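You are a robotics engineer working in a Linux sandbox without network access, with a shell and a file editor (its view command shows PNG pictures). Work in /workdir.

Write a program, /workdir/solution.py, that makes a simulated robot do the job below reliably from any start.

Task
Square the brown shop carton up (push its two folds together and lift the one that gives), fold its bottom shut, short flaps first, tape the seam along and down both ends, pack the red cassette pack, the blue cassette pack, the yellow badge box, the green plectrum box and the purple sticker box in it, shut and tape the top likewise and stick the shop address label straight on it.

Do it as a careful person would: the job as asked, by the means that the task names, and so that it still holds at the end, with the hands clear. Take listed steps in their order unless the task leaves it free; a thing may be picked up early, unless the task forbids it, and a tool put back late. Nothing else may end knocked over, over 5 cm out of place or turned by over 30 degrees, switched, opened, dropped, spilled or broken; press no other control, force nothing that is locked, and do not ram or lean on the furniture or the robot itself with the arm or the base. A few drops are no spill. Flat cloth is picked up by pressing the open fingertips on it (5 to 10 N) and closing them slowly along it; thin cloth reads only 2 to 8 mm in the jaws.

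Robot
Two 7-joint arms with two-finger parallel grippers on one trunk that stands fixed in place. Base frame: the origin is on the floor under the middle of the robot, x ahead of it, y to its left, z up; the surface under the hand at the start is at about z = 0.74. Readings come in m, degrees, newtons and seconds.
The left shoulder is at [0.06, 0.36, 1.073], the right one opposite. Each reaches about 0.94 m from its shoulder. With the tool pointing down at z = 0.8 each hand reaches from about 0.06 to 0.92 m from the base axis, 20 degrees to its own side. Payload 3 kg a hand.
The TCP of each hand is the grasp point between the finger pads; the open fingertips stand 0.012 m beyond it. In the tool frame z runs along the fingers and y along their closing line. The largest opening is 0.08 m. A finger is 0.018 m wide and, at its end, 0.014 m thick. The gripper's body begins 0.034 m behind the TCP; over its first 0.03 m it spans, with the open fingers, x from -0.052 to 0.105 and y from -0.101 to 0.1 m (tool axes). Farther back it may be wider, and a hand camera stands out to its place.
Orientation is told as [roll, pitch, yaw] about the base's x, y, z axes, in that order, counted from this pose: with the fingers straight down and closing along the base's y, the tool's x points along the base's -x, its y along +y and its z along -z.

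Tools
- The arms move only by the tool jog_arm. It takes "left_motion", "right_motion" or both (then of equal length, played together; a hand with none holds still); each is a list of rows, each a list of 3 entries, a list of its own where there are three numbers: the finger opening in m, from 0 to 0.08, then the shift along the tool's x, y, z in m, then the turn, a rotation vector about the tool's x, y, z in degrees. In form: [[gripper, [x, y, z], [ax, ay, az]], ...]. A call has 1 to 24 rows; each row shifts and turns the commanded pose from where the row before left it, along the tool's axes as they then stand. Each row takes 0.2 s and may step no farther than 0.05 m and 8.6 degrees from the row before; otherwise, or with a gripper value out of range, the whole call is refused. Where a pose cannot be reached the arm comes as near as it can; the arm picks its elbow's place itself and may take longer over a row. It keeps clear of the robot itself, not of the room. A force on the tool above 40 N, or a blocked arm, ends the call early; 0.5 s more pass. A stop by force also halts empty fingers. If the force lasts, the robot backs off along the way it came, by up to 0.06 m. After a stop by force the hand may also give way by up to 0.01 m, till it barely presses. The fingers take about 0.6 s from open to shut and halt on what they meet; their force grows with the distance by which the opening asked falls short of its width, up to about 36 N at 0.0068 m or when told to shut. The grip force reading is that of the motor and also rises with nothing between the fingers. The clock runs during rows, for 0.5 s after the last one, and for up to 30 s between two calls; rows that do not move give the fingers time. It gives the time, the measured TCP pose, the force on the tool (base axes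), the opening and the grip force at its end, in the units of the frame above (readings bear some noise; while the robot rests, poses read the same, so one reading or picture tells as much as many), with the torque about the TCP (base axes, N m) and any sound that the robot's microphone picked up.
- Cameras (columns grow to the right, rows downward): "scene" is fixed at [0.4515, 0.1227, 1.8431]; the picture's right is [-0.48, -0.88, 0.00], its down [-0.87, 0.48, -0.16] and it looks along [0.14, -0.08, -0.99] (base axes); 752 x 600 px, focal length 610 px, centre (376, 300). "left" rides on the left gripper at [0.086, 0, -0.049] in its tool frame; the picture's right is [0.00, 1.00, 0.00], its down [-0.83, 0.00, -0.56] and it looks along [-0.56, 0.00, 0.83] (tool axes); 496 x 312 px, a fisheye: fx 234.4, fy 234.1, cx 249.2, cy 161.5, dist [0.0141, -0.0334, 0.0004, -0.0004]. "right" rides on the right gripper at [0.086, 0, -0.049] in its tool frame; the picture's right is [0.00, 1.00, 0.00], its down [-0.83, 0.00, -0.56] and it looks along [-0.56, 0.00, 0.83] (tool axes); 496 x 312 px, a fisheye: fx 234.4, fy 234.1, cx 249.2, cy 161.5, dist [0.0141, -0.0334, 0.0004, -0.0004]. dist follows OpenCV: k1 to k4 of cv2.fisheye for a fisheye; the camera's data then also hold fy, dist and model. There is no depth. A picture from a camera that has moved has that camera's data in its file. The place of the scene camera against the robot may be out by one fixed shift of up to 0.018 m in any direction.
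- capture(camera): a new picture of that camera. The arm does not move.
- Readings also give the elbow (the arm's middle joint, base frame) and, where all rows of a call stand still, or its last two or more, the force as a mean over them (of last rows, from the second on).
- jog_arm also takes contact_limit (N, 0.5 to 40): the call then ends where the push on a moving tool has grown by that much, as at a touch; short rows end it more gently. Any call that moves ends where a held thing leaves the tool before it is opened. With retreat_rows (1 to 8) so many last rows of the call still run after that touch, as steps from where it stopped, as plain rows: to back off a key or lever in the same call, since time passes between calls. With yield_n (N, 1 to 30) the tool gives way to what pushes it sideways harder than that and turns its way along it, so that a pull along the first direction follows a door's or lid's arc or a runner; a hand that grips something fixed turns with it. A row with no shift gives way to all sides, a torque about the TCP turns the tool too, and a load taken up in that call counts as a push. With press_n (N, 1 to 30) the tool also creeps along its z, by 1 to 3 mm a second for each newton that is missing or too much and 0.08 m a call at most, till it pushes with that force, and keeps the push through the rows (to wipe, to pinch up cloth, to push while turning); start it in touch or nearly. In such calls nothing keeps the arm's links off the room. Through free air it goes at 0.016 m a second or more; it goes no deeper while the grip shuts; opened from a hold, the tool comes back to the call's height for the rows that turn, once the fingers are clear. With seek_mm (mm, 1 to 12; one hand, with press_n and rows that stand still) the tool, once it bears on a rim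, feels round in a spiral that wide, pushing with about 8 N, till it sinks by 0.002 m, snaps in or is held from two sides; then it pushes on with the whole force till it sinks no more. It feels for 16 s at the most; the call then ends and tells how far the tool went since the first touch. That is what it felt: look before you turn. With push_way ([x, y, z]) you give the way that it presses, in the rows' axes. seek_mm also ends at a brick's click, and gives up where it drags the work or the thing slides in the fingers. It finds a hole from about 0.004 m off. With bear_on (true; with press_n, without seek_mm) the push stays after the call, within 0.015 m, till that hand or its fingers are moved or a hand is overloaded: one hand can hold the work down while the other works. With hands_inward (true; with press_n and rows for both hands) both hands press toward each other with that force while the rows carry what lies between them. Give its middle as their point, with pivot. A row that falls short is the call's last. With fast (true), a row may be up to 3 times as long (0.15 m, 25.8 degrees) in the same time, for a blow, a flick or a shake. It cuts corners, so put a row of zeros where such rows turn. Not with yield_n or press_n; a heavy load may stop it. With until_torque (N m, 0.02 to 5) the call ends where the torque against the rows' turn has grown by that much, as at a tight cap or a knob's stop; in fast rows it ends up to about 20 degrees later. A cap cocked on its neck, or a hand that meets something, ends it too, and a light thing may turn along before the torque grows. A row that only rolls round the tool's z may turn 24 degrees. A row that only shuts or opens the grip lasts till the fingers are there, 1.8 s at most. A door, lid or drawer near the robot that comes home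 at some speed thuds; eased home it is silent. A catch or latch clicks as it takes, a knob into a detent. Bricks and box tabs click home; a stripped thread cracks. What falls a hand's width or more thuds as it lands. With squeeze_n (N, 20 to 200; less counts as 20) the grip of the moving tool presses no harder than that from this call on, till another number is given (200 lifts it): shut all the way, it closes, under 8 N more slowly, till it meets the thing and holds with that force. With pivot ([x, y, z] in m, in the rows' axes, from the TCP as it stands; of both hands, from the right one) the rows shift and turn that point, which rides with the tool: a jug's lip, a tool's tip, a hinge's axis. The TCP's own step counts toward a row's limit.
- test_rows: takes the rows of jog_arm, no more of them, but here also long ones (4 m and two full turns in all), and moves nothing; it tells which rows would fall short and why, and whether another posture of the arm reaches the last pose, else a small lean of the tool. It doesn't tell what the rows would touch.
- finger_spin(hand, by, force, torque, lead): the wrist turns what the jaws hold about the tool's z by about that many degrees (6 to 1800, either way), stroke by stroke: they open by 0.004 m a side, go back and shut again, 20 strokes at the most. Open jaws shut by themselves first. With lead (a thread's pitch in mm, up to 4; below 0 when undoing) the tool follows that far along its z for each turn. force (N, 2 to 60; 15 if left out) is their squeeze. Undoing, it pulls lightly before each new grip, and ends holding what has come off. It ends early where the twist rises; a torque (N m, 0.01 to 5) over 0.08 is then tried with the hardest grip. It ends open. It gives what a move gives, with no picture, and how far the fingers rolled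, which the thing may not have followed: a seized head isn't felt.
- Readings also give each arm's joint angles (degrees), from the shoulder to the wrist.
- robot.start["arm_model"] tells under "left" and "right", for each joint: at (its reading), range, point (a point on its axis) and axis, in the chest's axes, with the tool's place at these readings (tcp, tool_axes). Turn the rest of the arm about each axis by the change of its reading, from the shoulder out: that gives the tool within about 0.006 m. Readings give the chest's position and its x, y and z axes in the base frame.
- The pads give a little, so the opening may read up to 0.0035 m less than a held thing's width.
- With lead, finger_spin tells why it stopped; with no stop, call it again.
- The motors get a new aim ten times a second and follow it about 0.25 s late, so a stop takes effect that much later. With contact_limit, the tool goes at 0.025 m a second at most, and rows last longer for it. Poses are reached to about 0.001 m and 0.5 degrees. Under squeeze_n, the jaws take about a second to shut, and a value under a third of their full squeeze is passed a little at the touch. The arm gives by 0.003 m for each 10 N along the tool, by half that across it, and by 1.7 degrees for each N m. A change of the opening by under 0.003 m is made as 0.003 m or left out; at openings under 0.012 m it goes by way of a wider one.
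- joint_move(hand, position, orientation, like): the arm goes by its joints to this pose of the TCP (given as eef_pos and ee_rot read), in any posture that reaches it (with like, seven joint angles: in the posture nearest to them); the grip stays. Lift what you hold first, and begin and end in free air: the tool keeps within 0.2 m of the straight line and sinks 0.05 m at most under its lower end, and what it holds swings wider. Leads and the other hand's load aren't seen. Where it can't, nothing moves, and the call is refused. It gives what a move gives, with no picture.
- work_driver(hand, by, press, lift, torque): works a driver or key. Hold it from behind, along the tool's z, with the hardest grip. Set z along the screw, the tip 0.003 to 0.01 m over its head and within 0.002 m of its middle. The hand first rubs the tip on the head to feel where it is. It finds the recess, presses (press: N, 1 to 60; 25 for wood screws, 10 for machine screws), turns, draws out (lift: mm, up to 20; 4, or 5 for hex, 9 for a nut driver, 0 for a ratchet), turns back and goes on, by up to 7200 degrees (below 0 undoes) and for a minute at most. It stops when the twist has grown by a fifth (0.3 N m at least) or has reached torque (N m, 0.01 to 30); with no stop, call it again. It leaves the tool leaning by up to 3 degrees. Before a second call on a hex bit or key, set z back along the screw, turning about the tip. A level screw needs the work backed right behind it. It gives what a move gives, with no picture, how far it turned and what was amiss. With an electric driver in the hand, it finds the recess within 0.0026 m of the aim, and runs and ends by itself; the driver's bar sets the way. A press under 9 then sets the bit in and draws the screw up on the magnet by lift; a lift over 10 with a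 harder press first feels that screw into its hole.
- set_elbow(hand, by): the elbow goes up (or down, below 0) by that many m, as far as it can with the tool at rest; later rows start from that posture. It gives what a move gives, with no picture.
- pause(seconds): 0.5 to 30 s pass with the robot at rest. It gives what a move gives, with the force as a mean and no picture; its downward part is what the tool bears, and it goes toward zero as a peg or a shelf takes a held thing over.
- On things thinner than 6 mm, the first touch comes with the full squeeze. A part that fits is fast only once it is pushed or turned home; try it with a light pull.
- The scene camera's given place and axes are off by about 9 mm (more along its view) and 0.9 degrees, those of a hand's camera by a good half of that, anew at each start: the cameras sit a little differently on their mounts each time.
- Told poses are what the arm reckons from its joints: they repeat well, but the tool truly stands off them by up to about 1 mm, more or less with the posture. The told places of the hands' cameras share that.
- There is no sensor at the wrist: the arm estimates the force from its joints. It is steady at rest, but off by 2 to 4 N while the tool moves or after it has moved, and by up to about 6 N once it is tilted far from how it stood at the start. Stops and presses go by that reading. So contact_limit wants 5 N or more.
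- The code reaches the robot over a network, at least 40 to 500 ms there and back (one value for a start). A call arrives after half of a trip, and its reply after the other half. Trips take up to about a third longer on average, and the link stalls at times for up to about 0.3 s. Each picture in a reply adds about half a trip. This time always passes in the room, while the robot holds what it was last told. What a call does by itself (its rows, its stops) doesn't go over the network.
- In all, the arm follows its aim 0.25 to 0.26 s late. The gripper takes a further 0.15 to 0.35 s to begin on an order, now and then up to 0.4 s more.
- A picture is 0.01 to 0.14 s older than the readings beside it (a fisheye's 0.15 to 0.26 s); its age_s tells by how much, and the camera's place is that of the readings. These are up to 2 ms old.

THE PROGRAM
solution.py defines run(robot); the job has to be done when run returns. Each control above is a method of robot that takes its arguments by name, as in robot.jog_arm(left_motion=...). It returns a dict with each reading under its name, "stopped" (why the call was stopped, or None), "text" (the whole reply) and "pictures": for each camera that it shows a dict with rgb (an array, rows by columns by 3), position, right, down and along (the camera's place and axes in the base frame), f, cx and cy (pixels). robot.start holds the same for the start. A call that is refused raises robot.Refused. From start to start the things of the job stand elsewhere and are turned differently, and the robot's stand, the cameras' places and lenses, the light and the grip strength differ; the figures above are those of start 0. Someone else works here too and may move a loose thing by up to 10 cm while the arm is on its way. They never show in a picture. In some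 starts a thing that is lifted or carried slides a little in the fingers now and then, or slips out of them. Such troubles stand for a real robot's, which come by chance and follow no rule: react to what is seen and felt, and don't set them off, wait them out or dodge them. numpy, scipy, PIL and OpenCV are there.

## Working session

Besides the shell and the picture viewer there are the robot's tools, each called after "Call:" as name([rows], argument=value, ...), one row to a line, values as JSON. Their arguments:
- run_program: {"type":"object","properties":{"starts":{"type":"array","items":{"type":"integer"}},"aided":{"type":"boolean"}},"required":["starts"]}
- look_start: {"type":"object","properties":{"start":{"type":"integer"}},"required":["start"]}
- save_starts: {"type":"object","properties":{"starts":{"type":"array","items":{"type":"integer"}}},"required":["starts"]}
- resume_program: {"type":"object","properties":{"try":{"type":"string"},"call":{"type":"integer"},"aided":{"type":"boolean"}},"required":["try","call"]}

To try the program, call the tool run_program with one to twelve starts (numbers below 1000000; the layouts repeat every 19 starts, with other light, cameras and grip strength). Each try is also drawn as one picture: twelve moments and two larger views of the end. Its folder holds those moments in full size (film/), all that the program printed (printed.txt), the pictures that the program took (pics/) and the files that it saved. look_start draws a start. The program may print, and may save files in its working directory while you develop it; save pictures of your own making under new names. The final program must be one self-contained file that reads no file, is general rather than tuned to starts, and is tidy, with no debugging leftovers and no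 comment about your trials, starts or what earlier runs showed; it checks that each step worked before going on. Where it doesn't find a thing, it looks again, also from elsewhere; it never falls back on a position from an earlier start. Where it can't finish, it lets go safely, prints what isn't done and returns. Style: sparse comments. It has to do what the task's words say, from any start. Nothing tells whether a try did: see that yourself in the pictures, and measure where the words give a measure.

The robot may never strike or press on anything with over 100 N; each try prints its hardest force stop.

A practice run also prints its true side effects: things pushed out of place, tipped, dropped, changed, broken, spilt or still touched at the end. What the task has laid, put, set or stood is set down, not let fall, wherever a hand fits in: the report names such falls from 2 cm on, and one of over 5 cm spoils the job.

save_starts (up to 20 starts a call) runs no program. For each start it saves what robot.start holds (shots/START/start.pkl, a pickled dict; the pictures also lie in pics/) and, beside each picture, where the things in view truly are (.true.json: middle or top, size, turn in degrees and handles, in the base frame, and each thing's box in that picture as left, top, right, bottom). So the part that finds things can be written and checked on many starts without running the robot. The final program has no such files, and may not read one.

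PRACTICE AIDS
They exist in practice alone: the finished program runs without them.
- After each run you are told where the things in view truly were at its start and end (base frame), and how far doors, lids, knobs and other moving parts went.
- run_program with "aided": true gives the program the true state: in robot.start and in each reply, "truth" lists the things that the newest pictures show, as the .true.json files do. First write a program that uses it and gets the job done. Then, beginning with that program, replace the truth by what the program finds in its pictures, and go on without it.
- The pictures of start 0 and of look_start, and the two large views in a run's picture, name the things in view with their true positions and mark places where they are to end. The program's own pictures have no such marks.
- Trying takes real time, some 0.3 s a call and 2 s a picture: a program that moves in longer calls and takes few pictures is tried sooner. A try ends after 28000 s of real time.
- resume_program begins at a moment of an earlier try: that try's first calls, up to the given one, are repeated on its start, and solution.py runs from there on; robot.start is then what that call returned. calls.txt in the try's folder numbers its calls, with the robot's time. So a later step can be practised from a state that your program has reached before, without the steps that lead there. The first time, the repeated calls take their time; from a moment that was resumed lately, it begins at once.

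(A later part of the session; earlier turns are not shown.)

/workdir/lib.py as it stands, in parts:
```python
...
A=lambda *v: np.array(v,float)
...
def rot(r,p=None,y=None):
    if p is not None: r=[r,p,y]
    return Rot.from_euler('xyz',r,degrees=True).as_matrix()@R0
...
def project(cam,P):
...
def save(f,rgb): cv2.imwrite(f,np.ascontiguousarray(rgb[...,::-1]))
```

```bash
cd /workdir; for r in 057 058 059 060 064 074 077; do echo "=== $r"; cat runs/${r}_start*/solution.py; done; cat solution.py last.sh mont.py
```

```text
=== 057
import sys; sys.path.insert(0,'/workdir')
from ex import *
def run(robot):
    b=Bot(robot); b.g={'left':0.0,'right':0.0}
    def J(): say('   ',b.r['left_joint angles'],b.r['right_joint angles'])
    c=A(0.466,-0.080,0.790); a=np.radians(-83.8); u=A(np.cos(a),np.sin(a),0); v=np.cross(Z,u)
    def st(t): b.log(t,parts=False); say('   ',flaps(b,'top'),b.T['carton']['centre'],b.T['carton']['yaw'])
    def inner(out,half,hz,ang,up=0,gap=0,r=0.058,lean=0.1):
        a=np.radians(ang); nn=-out*np.cos(a)+Z*np.sin(a)
        R=frame(-Z-out*lean,x=out)
        P=c+half*out+hz*Z+r*(Z*np.cos(a)+out*np.sin(a))+(gap+0.0015)*nn
        p,R=touch(P,R,-nn); return p+up*Z,R,0.0
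    S=lambda *a,**k:{h:inner(s*u,0.11,0.044,*a,**k) for h,s in zip(HANDS,(-1,1))}
    L=lambda *a,**k:{h:inner(s*v,0.08,0.048,*a,**k) for h,s in zip(HANDS,(-1,1))}
    both(b,[{h:(b.cmd[h][0]+0.1*Z,None) for h in HANDS}])
    H=S(0,0.13,0.01)
    b.jm('left',H['left'][0]-0.05*u,H['left'][1],like=[7,14,32,114,-9,55,-46]); b.jm('right',H['right'][0]+0.05*u,H['right'][1],like=[25,-1,-1,131,0,50,-66]); J()
    both(b,[S(0,0.05,0.008),S(0,0,0.008)]); st('in')
    for a0,a1 in [(0,45),(45,90),(90,110),(110,125)]:
        both(b,[S(x) for x in np.linspace(a0,a1,6)],step=0.01,tail=2); st(f'a{a1}')
    both(b,[S(x) for x in np.linspace(125,60,8)]+[S(60,0.2)],step=0.015); b.cap('scene'); st('rel')
    def ring(t,rad=0.13):
        o={}
        for h,s in zip(HANDS,(-1,1)):
            out=turn(Z,t)@u*s; o[h]=(c+rad*out+0.25*Z,frame(-Z-0.1*out,x=out))
        return o
    both(b,[ring(t) for t in (0,30,60,90)]); J()
    both(b,[L(0,0.05,0.008),L(0,0,0.008)]); st('in'); J()
    for a0,a1 in [(0,45),(45,90),(90,105)]:
        both(b,[L(x) for x in np.linspace(a0,a1,6)],step=0.01,tail=2); st(f'a{a1}')
    both(b,[L(x) for x in np.linspace(105,45,8)]+[L(45,0.15)],step=0.015); b.cap('scene'); st('rel')
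    both(b,[ring(90,0.15),ring(60,0.17),ring(30,0.2),ring(0,0.3)]); b.cap('scene'); st('end')
    say([ (n,t) for n,t in b.T.items() if 'pack' in n or 'box' in n])
=== 058
import sys; sys.path.insert(0,'/workdir')
from ex import *
def run(robot):
    b=Bot(robot); b.g={'left':0.0,'right':0.0}
    def J(): say('   ',b.r['left_joint angles'],b.r['right_joint angles'])
    c=A(0.465,-0.081,0.790); a=np.radians(-84); u=A(np.cos(a),np.sin(a),0); v=np.cross(Z,u)
    def st(t): b.log(t,parts=False); say('   ',flaps(b,'top'),b.T['carton']['centre'],b.T['carton']['yaw'])
    def at(h,long,ang,side,up=0,gap=0,d=0.02):
        s=1 if h=='right' else -1
        out=-s*v if long else s*u; hinge=c+(0.08*out+0.048*Z+s*0.035*u if long else 0.11*out+0.044*Z)
        a=np.radians(ang); e=Z*np.cos(a)+out*np.sin(a); nn=side*(out*np.cos(a)-Z*np.sin(a))
        R=frame(-Z-s*u*0.25-(0.15*out if long else 0.3*out*(side>0)),x=s*u)
        if R[:,2]@nn>0:
            p,_=touch(hinge+0.08*e+(gap+0.0015)*nn,R,-nn); p=p+d*R[:,2]
        else: p,_=touch(hinge+(0.08-d)*e+(gap+0.0015)*nn,R,-nn)
        return p+up*Z,R,0.0
    L=lambda *a,**k:{h:at(h,True,*a,**k) for h in HANDS}
    both(b,[L(0,-1,0.06,0.008)]); J(); both(b,[L(0,-1,0,0.008)]); st('in'); J()
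    for a0,a1 in [(0,20),(20,45),(45,90),(90,110)]:
        both(b,[L(x,-1) for x in np.linspace(a0,a1,6)],step=0.01,tail=2); st(f'a{a1}')
    both(b,[L(x,-1) for x in np.linspace(110,45,8)]+[L(45,-1,0.15)],step=0.015); b.cap('scene'); st('rel')
    b.go(left=(A(0.45,0.3,1.05),rot(0,20,0),0.08),right=(A(0.45,-0.35,1.05),rot(0,20,0))); b.cap('scene'); b.cap('left'); st('end')
    say([ (n,t) for n,t in b.T.items() if 'pack' in n or 'box' in n])
=== 059
import sys; sys.path.insert(0,'/workdir')
from ex import *
IT={'red cassette pack':((0.381,0.33),-93,(0.109,0.051,0.07)),'blue cassette pack':((0.549,0.438),129,(0.109,0.051,0.07)),'yellow badge box':((0.57,0.323),136,(0.07,0.046,0.034)),'green plectrum box':((0.79,-0.01),125,(0.056,0.04,0.026)),'purple sticker box':((0.768,-0.171),-30,(0.06,0.044,0.03))}
def run(robot):
    b=Bot(robot); b.g={'left':0.08,'right':0.0}
    c=A(0.4675,-0.079,0.790); cy=-90.3; a=np.radians(cy); u=A(np.cos(a),np.sin(a),0); v=np.cross(Z,u)
    def st(t): b.log(t,parts=False); say('   ',flaps(b,'top'),b.T['carton']['centre'],b.T['carton']['yaw'])
    yaw={'left':0,'right':0}
    def glide(h,p,y,g):
        p0=b.cmd[h][0]; n=int(abs(y-yaw[h])/60)+1
        b.go(**{h:[(p0+(p-p0)*i/n,rot(0,0,yaw[h]+(y-yaw[h])*i/n),g) for i in range(1,n+1)]},step=0.045,deg=8.5); yaw[h]=y
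    # name, hand, grip depth of tips, off-centre (toward bump), u, v, z of TCP, roll, pitch, camera far
    for n,h,dep,off,uu,vv,zz,ro,pi,far in [('red cassette pack','left',0.022,0,0.059,0,0.817,15,0,0),('blue cassette pack','left',0.022,0,-0.059,0,0.819,-15,0,0),
            ('yellow badge box','left',0.014,0.02,0,0.017,0.791,0,5,0),('green plectrum box','right',0.014,0.018,0,0.017,0.806,0,0,0),('purple sticker box','right',0.013,0.018,0,-0.017,0.791,0,5,1)]:
        xy,iy,sz=IT[n]; y=iy%180-(180 if h=='left' else 0); R=rot(0,0,y)
        G=A(*xy,0.74+sz[2]-dep+0.012)+off*R[:,0]
        glide(h,A(*G[:2],0.98),y,min(0.08,sz[1]+0.025)); b.go(**{h:(G,R)}); b.go(**{h:(G,R,0.0)},tail=6,squeeze_n=20); b.log('grip '+n,[h],False); say(b.r[h+'_grip_force'])
        b.go(**{h:(A(*G[:2],1.0),R)},tail=2); b.log('up',[h],False); say(b.r[h+'_force'])
        y=cy+90+(0 if not far else (-180 if h=='left' else 180)); P=c+uu*u+vv*v; P[2]=zz
        glide(h,A(*P[:2],1.0),y,0.0); R=rot(0,0,y); R=turn(v,-ro)@turn(R[:,1],pi)@R; say(R[:,2].round(2),R[:,0].round(2))
        b.go(**{h:[(P+0.12*Z-0.008*np.sign(uu)*u,R),(P+0.04*Z-0.008*np.sign(uu)*u,R)]}); b.go(**{h:(P,R)},step=0.01,tail=2); st('down')
        b.go(**{h:(P,R,sz[1]+0.006)},tail=4); st('open')
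        b.go(**{h:[(P-0.04*R[:,2],R),(A(*P[:2],1.0),rot(0,0,y))]}); st('out'); say(b.T[n])
        if n.startswith('yellow') or n.startswith('purple'): glide(h,A(0.45,0.3 if h=='left' else -0.4,1.05),0,0.08)
    b.go(left=(A(0.4,-0.05,1.0),rot(0,20,0))); b.cap('left'); st('end')
=== 060
import sys; sys.path.insert(0,'/workdir')
from ex import *
IT={'green plectrum box':((0.79,-0.01),125,(0.056,0.04,0.026)),'purple sticker box':((0.768,-0.171),-30,(0.06,0.044,0.03))}
def run(robot):
    b=Bot(robot); b.g={'left':0.08,'right':0.0}; say(list(robot.start.keys()))
    c=A(0.4675,-0.079,0.790); cy=-90.3; a=np.radians(cy); u=A(np.cos(a),np.sin(a),0); v=np.cross(Z,u)
    def st(t): b.log(t,parts=False); say('   ',flaps(b,'top'),b.T['carton']['centre'],b.T['carton']['yaw'])
    def J(): say('   ',b.r['left_joint angles'],b.r['right_joint angles'])
    b.cap('scene')
    yaw={'left':0,'right':0}
    def glide(h,p,y,g):
        p0=b.cmd[h][0]; n=int(abs(y-yaw[h])/60)+1
        b.go(**{h:[(p0+(p-p0)*i/n,rot(0,0,yaw[h]+(y-yaw[h])*i/n),g) for i in range(1,n+1)]},step=0.045,deg=8.5); yaw[h]=y
    r=robot.test_rows(right_motion=[[0.05,[-0.5,0.3,0.1],[0,0,-90]]]); say({k:v for k,v in r.items() if k not in ('pictures','truth')})
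    for n,h,dep,off,uu,vv,zz,ro,pi,far in [('green plectrum box','right',0.014,0.016,0,0.017,0.806,0,0,0),('purple sticker box','right',0.013,0.018,0,-0.017,0.792,0,5,1)]:
        xy,iy,sz=IT[n]; y=iy%180-(180 if h=='left' else 0); R=rot(0,0,y)
        G=A(*xy,0.74+sz[2]-dep+0.012)+off*R[:,0]
        if n[0]=='g': R=turn(A(0.43,-0.9,0),8)@R
        glide(h,A(G[0]-0.05,G[1]-0.02,0.95),y,min(0.08,sz[1]+0.025)); b.go(**{h:[(G-0.1*R[:,2],R),(G,R)]}); b.go(**{h:(G,R,0.0)},tail=6,squeeze_n=20); b.log('grip '+n,[h],False); J()
        b.go(**{h:[(G-0.1*R[:,2],R),(A(G[0]-0.06,G[1]-0.02,1.0),rot(0,0,y))]},tail=2); b.log('up',[h],False)
        y=cy+90+(0 if not far else (-180 if h=='left' else 180)); P=c+uu*u+vv*v; P[2]=zz
        glide(h,A(*P[:2],1.0),y,0.0); R=rot(0,0,y); R=turn(v,-ro)@turn(R[:,1],pi)@R; say(R[:,2].round(2),R[:,0].round(2))
        b.go(**{h:[(P+0.12*Z,R),(P+0.04*Z,R)]}); b.go(**{h:(P,R)},step=0.01,tail=2); st('down')
        b.go(**{h:(P,R,sz[1]+0.006)},tail=4); st('open')
        b.go(**{h:[(P-0.04*R[:,2],R),(A(*P[:2],1.0),rot(0,0,y))]}); st('out'); say(b.T[n])
    glide('right',A(0.45,-0.3,1.05),90,0.0)
    b.go(left=(A(0.4,-0.05,1.0),rot(0,20,0))); save('/workdir/v/a.png',b.cap('left')['rgb']); st('end')
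    glide('left',A(0.47,0.1,1.05),-90,0.0)
    def at(h,long,ang,side,up=0,gap=0,d=0.02):
        s=1 if h=='right' else -1
        out=-s*v if long else s*u; hinge=c+(0.08*out+0.048*Z+s*0.03*u if long else 0.11*out+0.044*Z)
        a=np.radians(ang); e=Z*np.cos(a)+out*np.sin(a); nn=side*(out*np.cos(a)-Z*np.sin(a))
        R=frame(-Z-s*u*0.25-(0.25*out if long else 0.3*out*(side>0)),x=s*u)
        if R[:,2]@nn>0:
            p,_=touch(hinge+0.08*e+(gap+0.0015)*nn,R,-nn); p=p+d*R[:,2]
        else: p,_=touch(hinge+(0.08-d)*e+(gap+0.0015)*nn,R,-nn)
        return p+up*Z,R,0.0
    for long,a0 in ((True,66),(False,75)):
        L=lambda *a,**k:{h:at(h,long,*a,**k) for h in HANDS}
        both(b,[L(a0,1,0.1,0.008)]); J(); both(b,[L(a0,1,0,0.004)]); st('out')
        for a0,a1 in [(a0,30),(30,0),(0,-20),(-20,5),(5,-35),(-35,5),(5,-45),(-45,10)]:
            both(b,[L(x,1) for x in np.linspace(a0,a1,6)],step=0.01,tail=2); st(f'a{a1}')
        both(b,[L(10,1,0.1,0.005)]); st('rel')
=== 064
import sys; sys.path.insert(0,'/workdir')
from ex import *
def run(robot):
    b=Bot(robot); b.g={'left':0.0,'right':0.0}
    c=A(0.4675,-0.079,0.790); cy=-90.3; a=np.radians(cy); u=A(np.cos(a),np.sin(a),0); v=np.cross(Z,u)
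    def st(t): b.log(t,parts=False); say('   ',flaps(b,'top'),b.T['carton']['centre'],b.T['carton']['yaw'])
    b.cap('scene')
    for long,a0,a1 in ((True,80,-13),(False,88,-2)):
        L=lambda *a,**k:{h:at(c,u,h,long,*a,**k) for h in HANDS}
        both(b,[L(a0,1,0.13),L(a0,1)])
        both(b,[L(x,1) for x in np.linspace(a0,a1,16)],step=0.01,tail=2); st(f'a{a1}')
        both(b,[L(x,1) for x in (10,20,30)]+[L(30,1,0.13,0.005)]); st('rel')
    b.cap('scene'); c,u,v=flat(b,0.790)
    shut(b,c,u,st,-25)
    b.go(right=(b.cmd['right'][0]+0.1*u+0.15*Z,None,0.08))
    b.jm('right',A(0.42,-0.4,1.0),rot(0,20,0),like=[25,-1,-1,131,0,50,24]); b.cap('right'); b.cap('scene')
    c,u,v=flat(b,0.790); rehold(b,c,u,st)
    G,R=grab_gun(b); b.cap('scene'); c,u,v=flat(b,0.790)
    tape(b,c,u,st)
    b.jm('right',G+0.25*Z,R,like=[25,-1,-1,131,0,50,24])
    b.go(right=[(G+0.02*Z,R)]); b.go(right=[(G-0.002*Z,R)],step=0.004,tail=2)
    b.go(right=(G,R,0.04),tail=4); b.go(right=(G+0.2*Z,R)); save('/workdir/v/a.png',b.cap('scene')['rgb'])
=== 074
import sys; sys.path.insert(0,'/workdir')
from ex import *
def pose(P,f,al,sg=1):
    a=np.radians(al); z=np.cos(a)*f-np.sin(a)*Z; R=frame(z,x=sg*np.cross(Z,f)); return P-0.012*z,R
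def run(robot):
    b=Bot(robot); b.g={'left':0.07,'right':0.08}
    c=A(0.467,-0.076,0.790); u=-Y; v=X; pics=[]
    def st(t):
        pics.append(b.cap('right')['rgb']); b.log(t,['right'],False); t=b.T.get('shop address label'); say('   ',t and {k:t[k] for k in t if k!='name'},'shop address label' in b.seen)
    b.jm('left',A(0.25,0.36,1.1),rot(0,0,0),like=[0,-20,0,150,0,50,42])
    L=A(0.677,0.302,0.815); f=A(np.cos(np.radians(16)),np.sin(np.radians(16)),0); P=L-0.041*f
    p,R=pose(P,f,38)
    try:
        b.jm('right',p-0.06*R[:,2]+0.1*Z,R,like=[40,69,18,58,-92,34,-173])
        b.go(right=(p-0.04*R[:,2],R,0.03),tail=2); st('before')
        b.go(right=(p,R),step=0.008,tail=2); st('in')
        b.go(right=(p,R,0.0),tail=5,squeeze_n=20); st('shut')
        b.go(right=(p+0.01*Z,R),step=0.004,tail=1); st('up1')
        b.go(right=(p+0.03*Z,R),step=0.004,tail=1); st('up3')
        b.go(right=(p+0.06*Z,R),step=0.004,tail=1); st('up6')
        b.go(right=(p+0.10*Z-0.01*f,R),step=0.005,tail=1); st('up10')
        b.go(right=(p+0.15*Z-0.05*f,R),step=0.01,tail=3); st('up15')
    finally:
        pics+=[pics[-1]*0]*(-len(pics)%3); save('/workdir/v/a.png',np.vstack([np.hstack(pics[i:i+3]) for i in range(0,len(pics),3)]))
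=== 077
import sys; sys.path.insert(0,'/workdir')
from ex import *
def pose(P,f,al,sg=1):
    a=np.radians(al); z=np.cos(a)*f-np.sin(a)*Z; R=frame(z,x=sg*np.cross(Z,f)); return P,R
def run(robot):
    b=Bot(robot); b.g={'left':0.0,'right':0.0}
    c=A(0.467,-0.076,0.790); u=-Y; v=X; pics=[np.zeros((312,496,3),np.uint8)]
    def st(t,h='right'):
        pics.append(b.cap(h)['rgb']); b.log(t,parts=False); t=b.T.get('shop address label'); say('   ',t and {k:t[k] for k in t if k!='name'},'shop address label' in b.seen)
    f=-u; M=c+0.0505*Z+0.038*v; E=M+0.057*f
    try:
        glide(b,'right',*pose(A(0.52,0.05,1.08),unit(X+Y),90),like=[40,30,0,110,0,50,-110]); glide(b,'right',*pose(E-0.061*f+0.17*Z,f,45),like=[57,20,-39,137,87,53,-52]); say(b.r['right_joint angles']); b.pause(1); st('over')
        b.go(right=pose(E-0.061*f+0.095*Z,f,45),step=0.015,tail=2); st('near')
        b.go(right=pose(E-0.061*f+0.086*Z,f,45),step=0.004,tail=2); st('touch')
        b.go(right=[pose(E-x*f+z*Z,f,45) for x,z in ((0.070,0.072),(0.082,0.055))],step=0.004,tail=1); st('half')
        b.go(right=[pose(E-x*f+z*Z,f,45) for x,z in ((0.092,0.04),(0.099,0.026))],step=0.004,tail=1); st('laid')
        R=frame(-Z-0.7*f,x=f); T=lambda s,h,w=0:touch(M+s*f+h*Z+w*v,R,-Z)
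        b.jm('left',*T(0.06,0.12),like=[7,14,32,114,-9,55,-46]); b.go(left=T(0.035,0.008)+(0.0,)); b.go(left=T(0.035,-0.002),step=0.003,tail=2); st('pressed')
        p,Rr=b.cmd['right']
        b.go(right=(p,Rr,0.008),tail=4); st('open')
        b.go(right=(p-0.015*f+0.006*Z,Rr),step=0.003,tail=1); st('out1')
        b.go(right=(p-0.05*f+0.03*Z,Rr),step=0.005,tail=1); st('out2')
        b.go(right=(p-0.15*f+0.15*Z,Rr))
        b.go(left=T(0.035,0.05)); st('lifted','left')
        for s in (0.0,-0.02,-0.045):
            b.go(left=[T(s+0.01,0.04),T(s,0.008)]); b.go(left=T(s,-0.002),step=0.003,tail=2); b.log('press',['left'],False); b.go(left=T(s,0.04))
        b.go(left=T(0.1,0.12)); st('done','left')
    finally:
        pics+=[pics[-1]*0]*(-len(pics)%3); save('/workdir/v/a.png',np.vstack([np.hstack(pics[i:i+3]) for i in range(0,len(pics),3)]))
import sys; sys.path.insert(0,'/workdir')
from ex import *
def run(robot):
    b=Bot(robot); D=[]
    def snap(tag,hs=HANDS):
        for h in hs:
            k=dict(b.cap(h)); k['rgb']=np.array(k['rgb']); D.append(dict(tag=tag,hand=h,pic=k,r={n:v for n,v in b.r.items() if n not in('pictures','truth','text')}))
    kw=dict(step=0.045,deg=8.5,tail=1)
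    b.go(left=(A(0.47,0.20,1.10),rot(0,20,0),0.0),right=(A(0.47,-0.28,1.10),rot(0,20,0),0.0),**kw); snap('A')
    t=b.T['inside']; a=np.radians(t['yaw']); u=A(np.cos(a),np.sin(a),0); v=np.cross(Z,u); m=A(*t['top'])+0.042*v+0.08*u; m[2]=0.74
    b.go(left=(m+A(0,0.15,0.31),rot(0,0,-90)),right=(m+A(0,-0.15,0.31),rot(0,0,90)),**kw); snap('B')
    far={'left':(A(0.42,0.33,1.1),rot(0,10,-20)),'right':(A(0.45,-0.5,1.1),rot(0,10,20))}
    for h,o,y in (('left','right',20),('right','left',-20)):
        b.go(**{o:far[o]},**kw)
        R=rot(0,25,y); b.go(**{h:(m+0.33*Z-0.05*X-R@A(0.086,0,-0.049),R)},**kw); snap('C',[h]); say(b.r[h+'_joint angles'])
    pickle.dump(dict(D=D,T=b.T,start={k:v for k,v in robot.start.items() if k not in('pictures','truth')}),open('data.pkl','wb'))
d=$(ls -d runs/* | tail -1); echo $d $(date +%H:%M); cut -c1-${2:-240} $d/log.txt | tail -${1:-70}
import sys
from PIL import Image, ImageDraw
def mont(files,out,cols=2,scale=1.5):
    ims=[Image.open(f).convert('RGB') for f in files]
    w=int(max(i.width for i in ims)*scale);h=int(max(i.height for i in ims)*scale)
    rows=(len(ims)+cols-1)//cols
    M=Image.new('RGB',(w*cols,h*rows))
    for k,(i,f) in enumerate(zip(ims,files)):
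        i=i.resize((int(i.width*scale),int(i.height*scale)),Image.LANCZOS)
        ImageDraw.Draw(i).text((3,3),f.split('/')[-1],fill=(255,255,0))
        M.paste(i,((k%cols)*w,(k//cols)*h))
    M.save(out)
if __name__=='__main__':
    mont(sys.argv[4:],sys.argv[1],int(sys.argv[2]),float(sys.argv[3]))
```

```bash
cd /workdir; python3 lay.py
```

```text
(no output)
```

View /workdir/v/a.png

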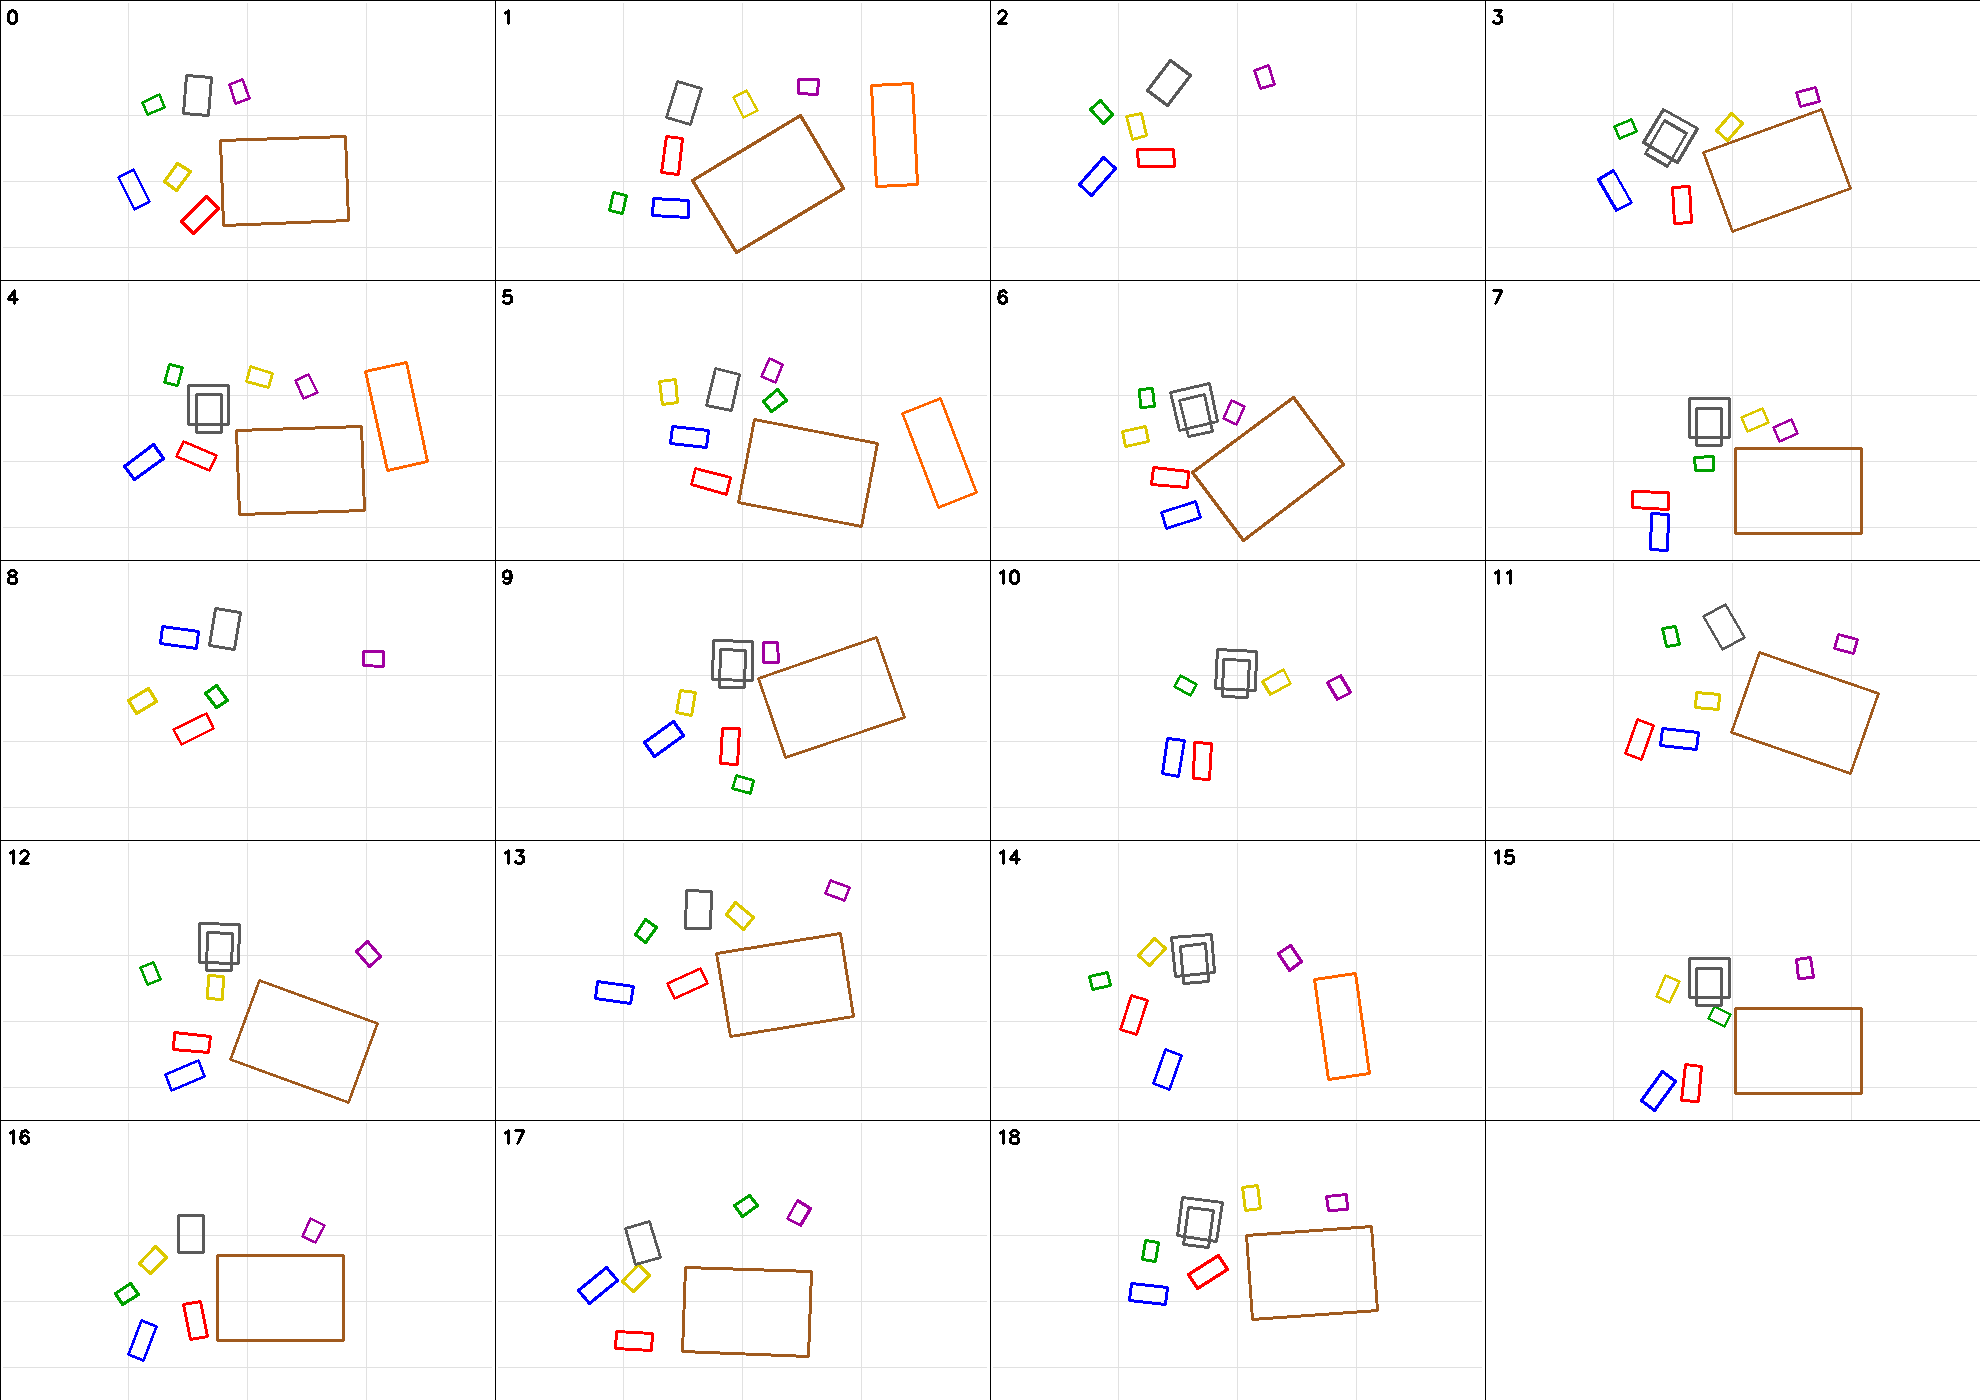

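```bash
cd /workdir; cat > /tmp/m.py <<'E'
import sys; sys.path.insert(0,'/workdir')
from lib import *
rows=[]
for k in (19,20,22,25):
    d=pickle.load(open(f'/workdir/runs/078_start{k}/data.pkl','rb'))
    ims=[e['pic']['rgb'] for e in d['D']]
    rows.append(np.hstack([ims[0],ims[1],ims[3],ims[4]]))
save('/workdir/v/a.png',np.vstack(rows))
print({k:v for k,v in d['D'][0]['pic'].items() if k!='rgb'})
print(list(d['T'].keys()))
print(d['T']['red cassette pack'],d['T']['carton'],d['T']['inside'])
E
python3 /tmp/m.py
```

```text
{'position': array([0.4072, 0.1999, 1.1756]), 'right': array([5.3e-03, 1.0e+00, 7.0e-04]), 'down': array([ 0.9693, -0.0053,  0.246 ]), 'along': array([ 2.460e-01, -6.000e-04, -9.693e-01]), 'f': 234.4, 'cx': 249.2, 'cy': 161.5, 'fy': 234.1, 'dist': array([ 0.0141, -0.0334,  0.0004, -0.0004]), 'model': 'fisheye', 'age_s': 0.223}
['carton', 'red cassette pack', 'inside', 'blue cassette pack', 'yellow badge box', 'green plectrum box', 'purple sticker box', 'shop address label', 'back wall', 'back top flap', 'right wall', 'back bottom flap', 'right bottom flap', 'front top flap', 'left wall', 'left top flap', 'label feeder', 'red tape gun', 'left bottom flap', 'front bottom flap']
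{'name': 'red cassette pack', 'centre': [0.451, 0.204, 0.775], 'size': [0.109, 0.051, 0.07], 'yaw': 84.0, 'tilt': 0, 'foot_top_z': [0.74, 0.81]} {'name': 'brown shop carton', 'centre': [0.43, -0.03, 0.742], 'size': [0.22, 0.096, 0.004], 'yaw': -53.0, 'tilt': 0, 'foot_top_z': [0.74, 0.743]} {'name': 'brown shop carton inside', 'top': [0.396, -0.055, 0.823], 'size': [0.208, 0.148], 'yaw': -53.0}
```

View /workdir/v/a.png

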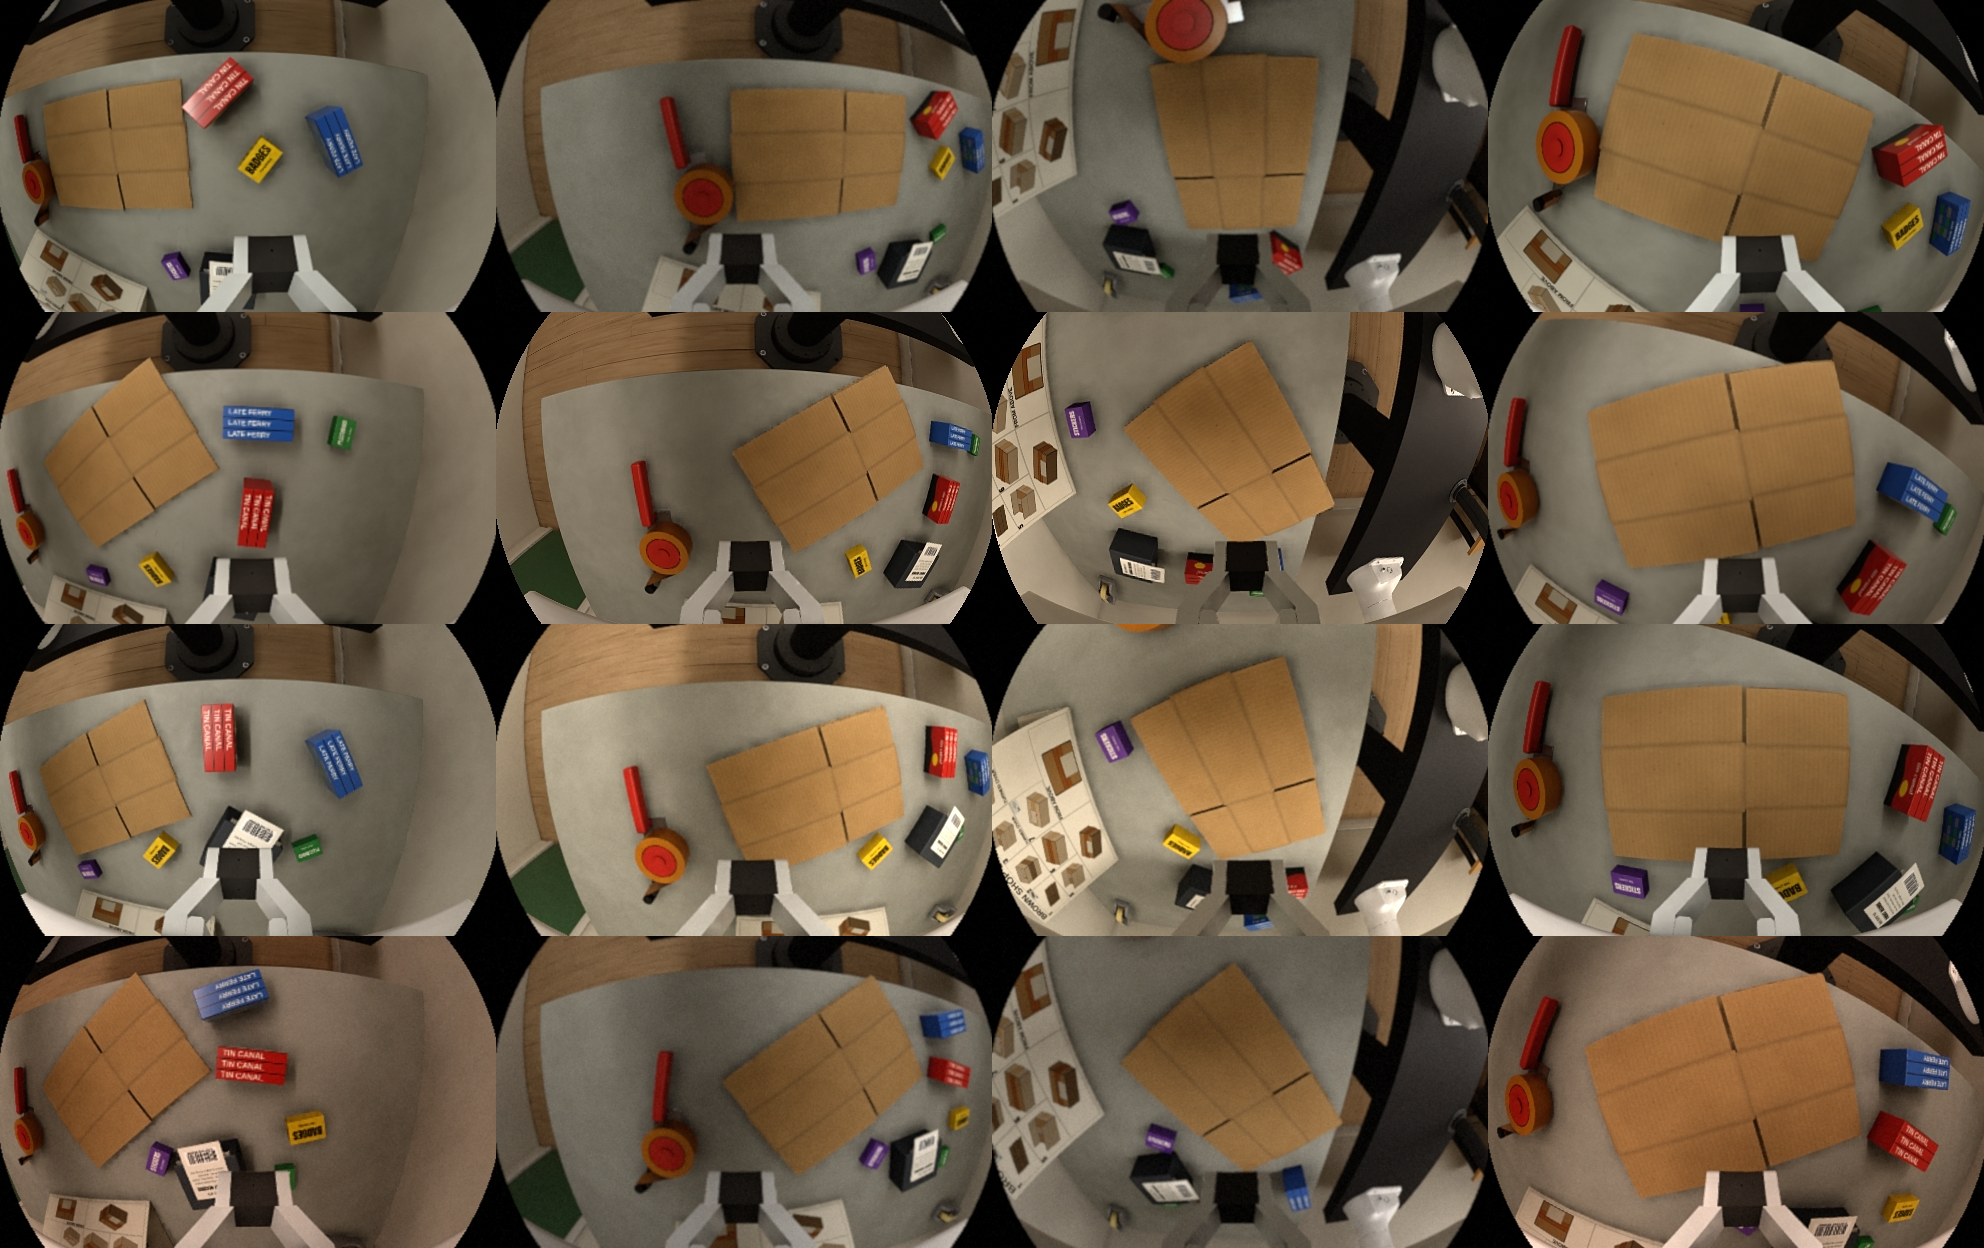

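```bash
cd /workdir; cat > /tmp/m.py <<'E'
import sys; sys.path.insert(0,'/workdir')
from lib import *
np.set_printoptions(linewidth=200,suppress=True)
S={}
for k in range(19,27):
    d=pickle.load(open(f'/workdir/runs/078_start{k}/data.pkl','rb')); T=d['T']
    for e in d['D'][:4]:
        c=e['pic']; im=cv2.GaussianBlur(c['rgb'].astype(np.float32),(0,0),0.7)
        def get(P):
            q=project(c,P).reshape(-1,2).round().astype(int); q=q[(q[:,0]>30)&(q[:,0]<466)&(q[:,1]>5)&(q[:,1]<215)]
            return im[q[:,1],q[:,0]]
        g=np.stack(np.meshgrid(np.arange(.42,.85,.01),np.arange(-.6,.45,.01),[.74]),-1)
        t=get(g); ch=t/t.sum(1,keepdims=True); t=t[(ch.max(1)-ch.min(1)<0.15)]; w=np.median(t,0)
        S.setdefault('w',[]).append(w)
        def add(n,p):
            if len(p)<20: return
            h=cv2.cvtColor((p/w)[None].astype(np.float32),cv2.COLOR_RGB2HSV)[0]; h[:,0]=(h[:,0]+40)%360-40
            if n not in('table','label'): h=h[h[:,1]>0.25]
            if len(h)>10: S.setdefault(n,[]).append(np.percentile(h,[15,50,85],axis=0).T.ravel())
        add('table',t)
        for n in T:
            o=T[n]
            if 'pack' in n or 'box' in n or n in('back wall','shop address label'):
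                a=np.radians(o.get('yaw',0)); u=A(np.cos(a),np.sin(a),0); v=np.cross(Z,u); s=o.get('size',[.08,.08,0]); G=np.linspace(-.4,.4,12)
                add('label' if 'label' in n else n,get(A(*o['centre'])+s[2]/2*Z+G[:,None,None]*s[0]*u+G[None,:,None]*s[1]*v))
        o=T['red tape gun']; a=np.radians(o['yaw']); u=A(np.cos(a),np.sin(a),0); v=np.cross(Z,u); C=A(*o['centre'][:2],.793)+.036*u+.009*v; an=np.linspace(0,6.28,60)[:,None]
        add('hub',get(C+.025*(np.cos(an)*u+np.sin(an)*v))); add('roll',get(C+.046*(np.cos(an)*u+np.sin(an)*v)))
print(np.array(S.pop('w')).round().reshape(8,-1))
for n,v in S.items():
    v=np.array(v); print(f'{n:20}',len(v),'H',v[:,0].min().round(),np.median(v[:,1]).round(),v[:,2].max().round(),'S',v[:,3].min().round(2),np.median(v[:,4]).round(2),v[:,5].max().round(2),'V',v[:,6].min().round(2),np.median(v[:,7]).round(2),v[:,8].max().round(2), 'medS',v[:,4].min().round(2),v[:,4].max().round(2))
d=pickle.load(open(f'/workdir/runs/078_start19/data.pkl','rb')); e=d['D'][3]; c=e['pic']; r=e['r']; R=rot(r['right_ee_rot']); print(R.T@(c['position']-r['right_eef_pos']),(np.array([c['right'],c['down'],c['along']])@R).round(4)); print(list(r.keys())); print(list(d['start'].keys()))
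E
python3 /tmp/m.py
```

```text
Traceback (most recent call last):
  File "/tmp/m.py", line 26, in <module>
    o=T['red tape gun']; a=np.radians(o['yaw']); u=A(np.cos(a),np.sin(a),0); v=np.cross(Z,u); C=A(*o['centre'][:2],.793)+.036*u+.009*v; an=np.linspace(0,6.28,60)[:,None]
      ~^^^^^^^^^^^^^^^^
KeyError: 'red tape gun'
```

```bash
cd /workdir; sed -i "s/^        o=T\['red tape gun'\]/        if 'red tape gun' not in T: continue\n        o=T['red tape gun']/" /tmp/m.py; python3 /tmp/m.py
```

```text
[[103. 100.  85. 107. 103.  89. 113. 109.  95. 101.  96.  83.]
 [102.  94.  79. 107.  98.  81. 128. 119. 102. 127. 116.  96.]
 [122. 112.  98. 124. 110.  90. 133. 123. 109. 112.  99.  81.]
 [108. 102.  87. 149. 139. 117. 123. 116. 100. 140. 129. 109.]
 [ 86.  80.  67. 118. 112.  97. 102.  94.  80.  98.  93.  80.]
 [ 85.  76.  62. 112. 103.  87.  89.  79.  64. 106.  97.  80.]
 [108.  90.  74.  98.  92.  81. 123. 103.  86. 103.  97.  85.]
 [108. 104.  91. 127. 117.  99. 123. 119. 105. 134. 123. 105.]]
table                32 H 21.0 160.0 241.0 S 0.0 0.02 0.1 V 0.69 1.01 1.36 medS 0.01 0.04
red cassette pack    16 H -8.0 2.0 6.0 S 0.31 0.62 0.92 V 1.1 1.46 2.16 medS 0.43 0.76
blue cassette pack   13 H 221.0 222.0 226.0 S 0.39 0.63 0.87 V 0.85 1.39 2.18 medS 0.53 0.75
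yellow badge box     14 H 41.0 47.0 49.0 S 0.42 0.82 0.96 V 0.56 1.35 1.87 medS 0.76 0.9
back wall            32 H 32.0 33.0 34.0 S 0.45 0.53 0.7 V 0.73 1.03 1.39 medS 0.45 0.67
hub                  7 H 1.0 4.0 12.0 S 0.59 0.87 0.94 V 0.87 1.15 1.43 medS 0.72 0.92
roll                 7 H 9.0 29.0 33.0 S 0.34 0.87 0.92 V 0.48 1.11 1.4 medS 0.79 0.9
purple sticker box   18 H 261.0 266.0 271.0 S 0.29 0.5 0.68 V 0.61 1.15 1.66 medS 0.42 0.59
label                13 H -18.0 236.0 299.0 S 0.01 0.03 0.17 V 0.9 1.5 2.4 medS 0.02 0.12
green plectrum box   5 H 124.0 127.0 134.0 S 0.32 0.46 0.58 V 0.81 1.03 1.25 medS 0.41 0.51
[ 0.08517122  0.0003707  -0.048902  ] [[-0.0002  1.      0.001 ]
 [-0.8266  0.0005 -0.5627]
 [-0.5627 -0.001   0.8266]]
['stopped', 'time', 'left_eef_pos', 'left_ee_rot', 'left_force', 'left_wrist_torque', 'left_width', 'left_grip_force', 'left_joint angles', 'left_elbow', 'right_eef_pos', 'right_ee_rot', 'right_force', 'right_wrist_torque', 'right_width', 'right_grip_force', 'right_joint angles', 'right_elbow', "left joints allow a turn about the tool's z of", "right joints allow a turn about the tool's z of", 'chest position', 'chest axes']
['stopped', 'text', 'time', 'left_eef_pos', 'left_ee_rot', 'left_force', 'left_wrist_torque', 'left_width', 'left_grip_force', 'left_joint angles', 'left_elbow', 'right_eef_pos', 'right_ee_rot', 'right_force', 'right_wrist_torque', 'right_width', 'right_grip_force', 'right_joint angles', 'right_elbow', 'chest position', 'chest axes', 'arm_model']
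```

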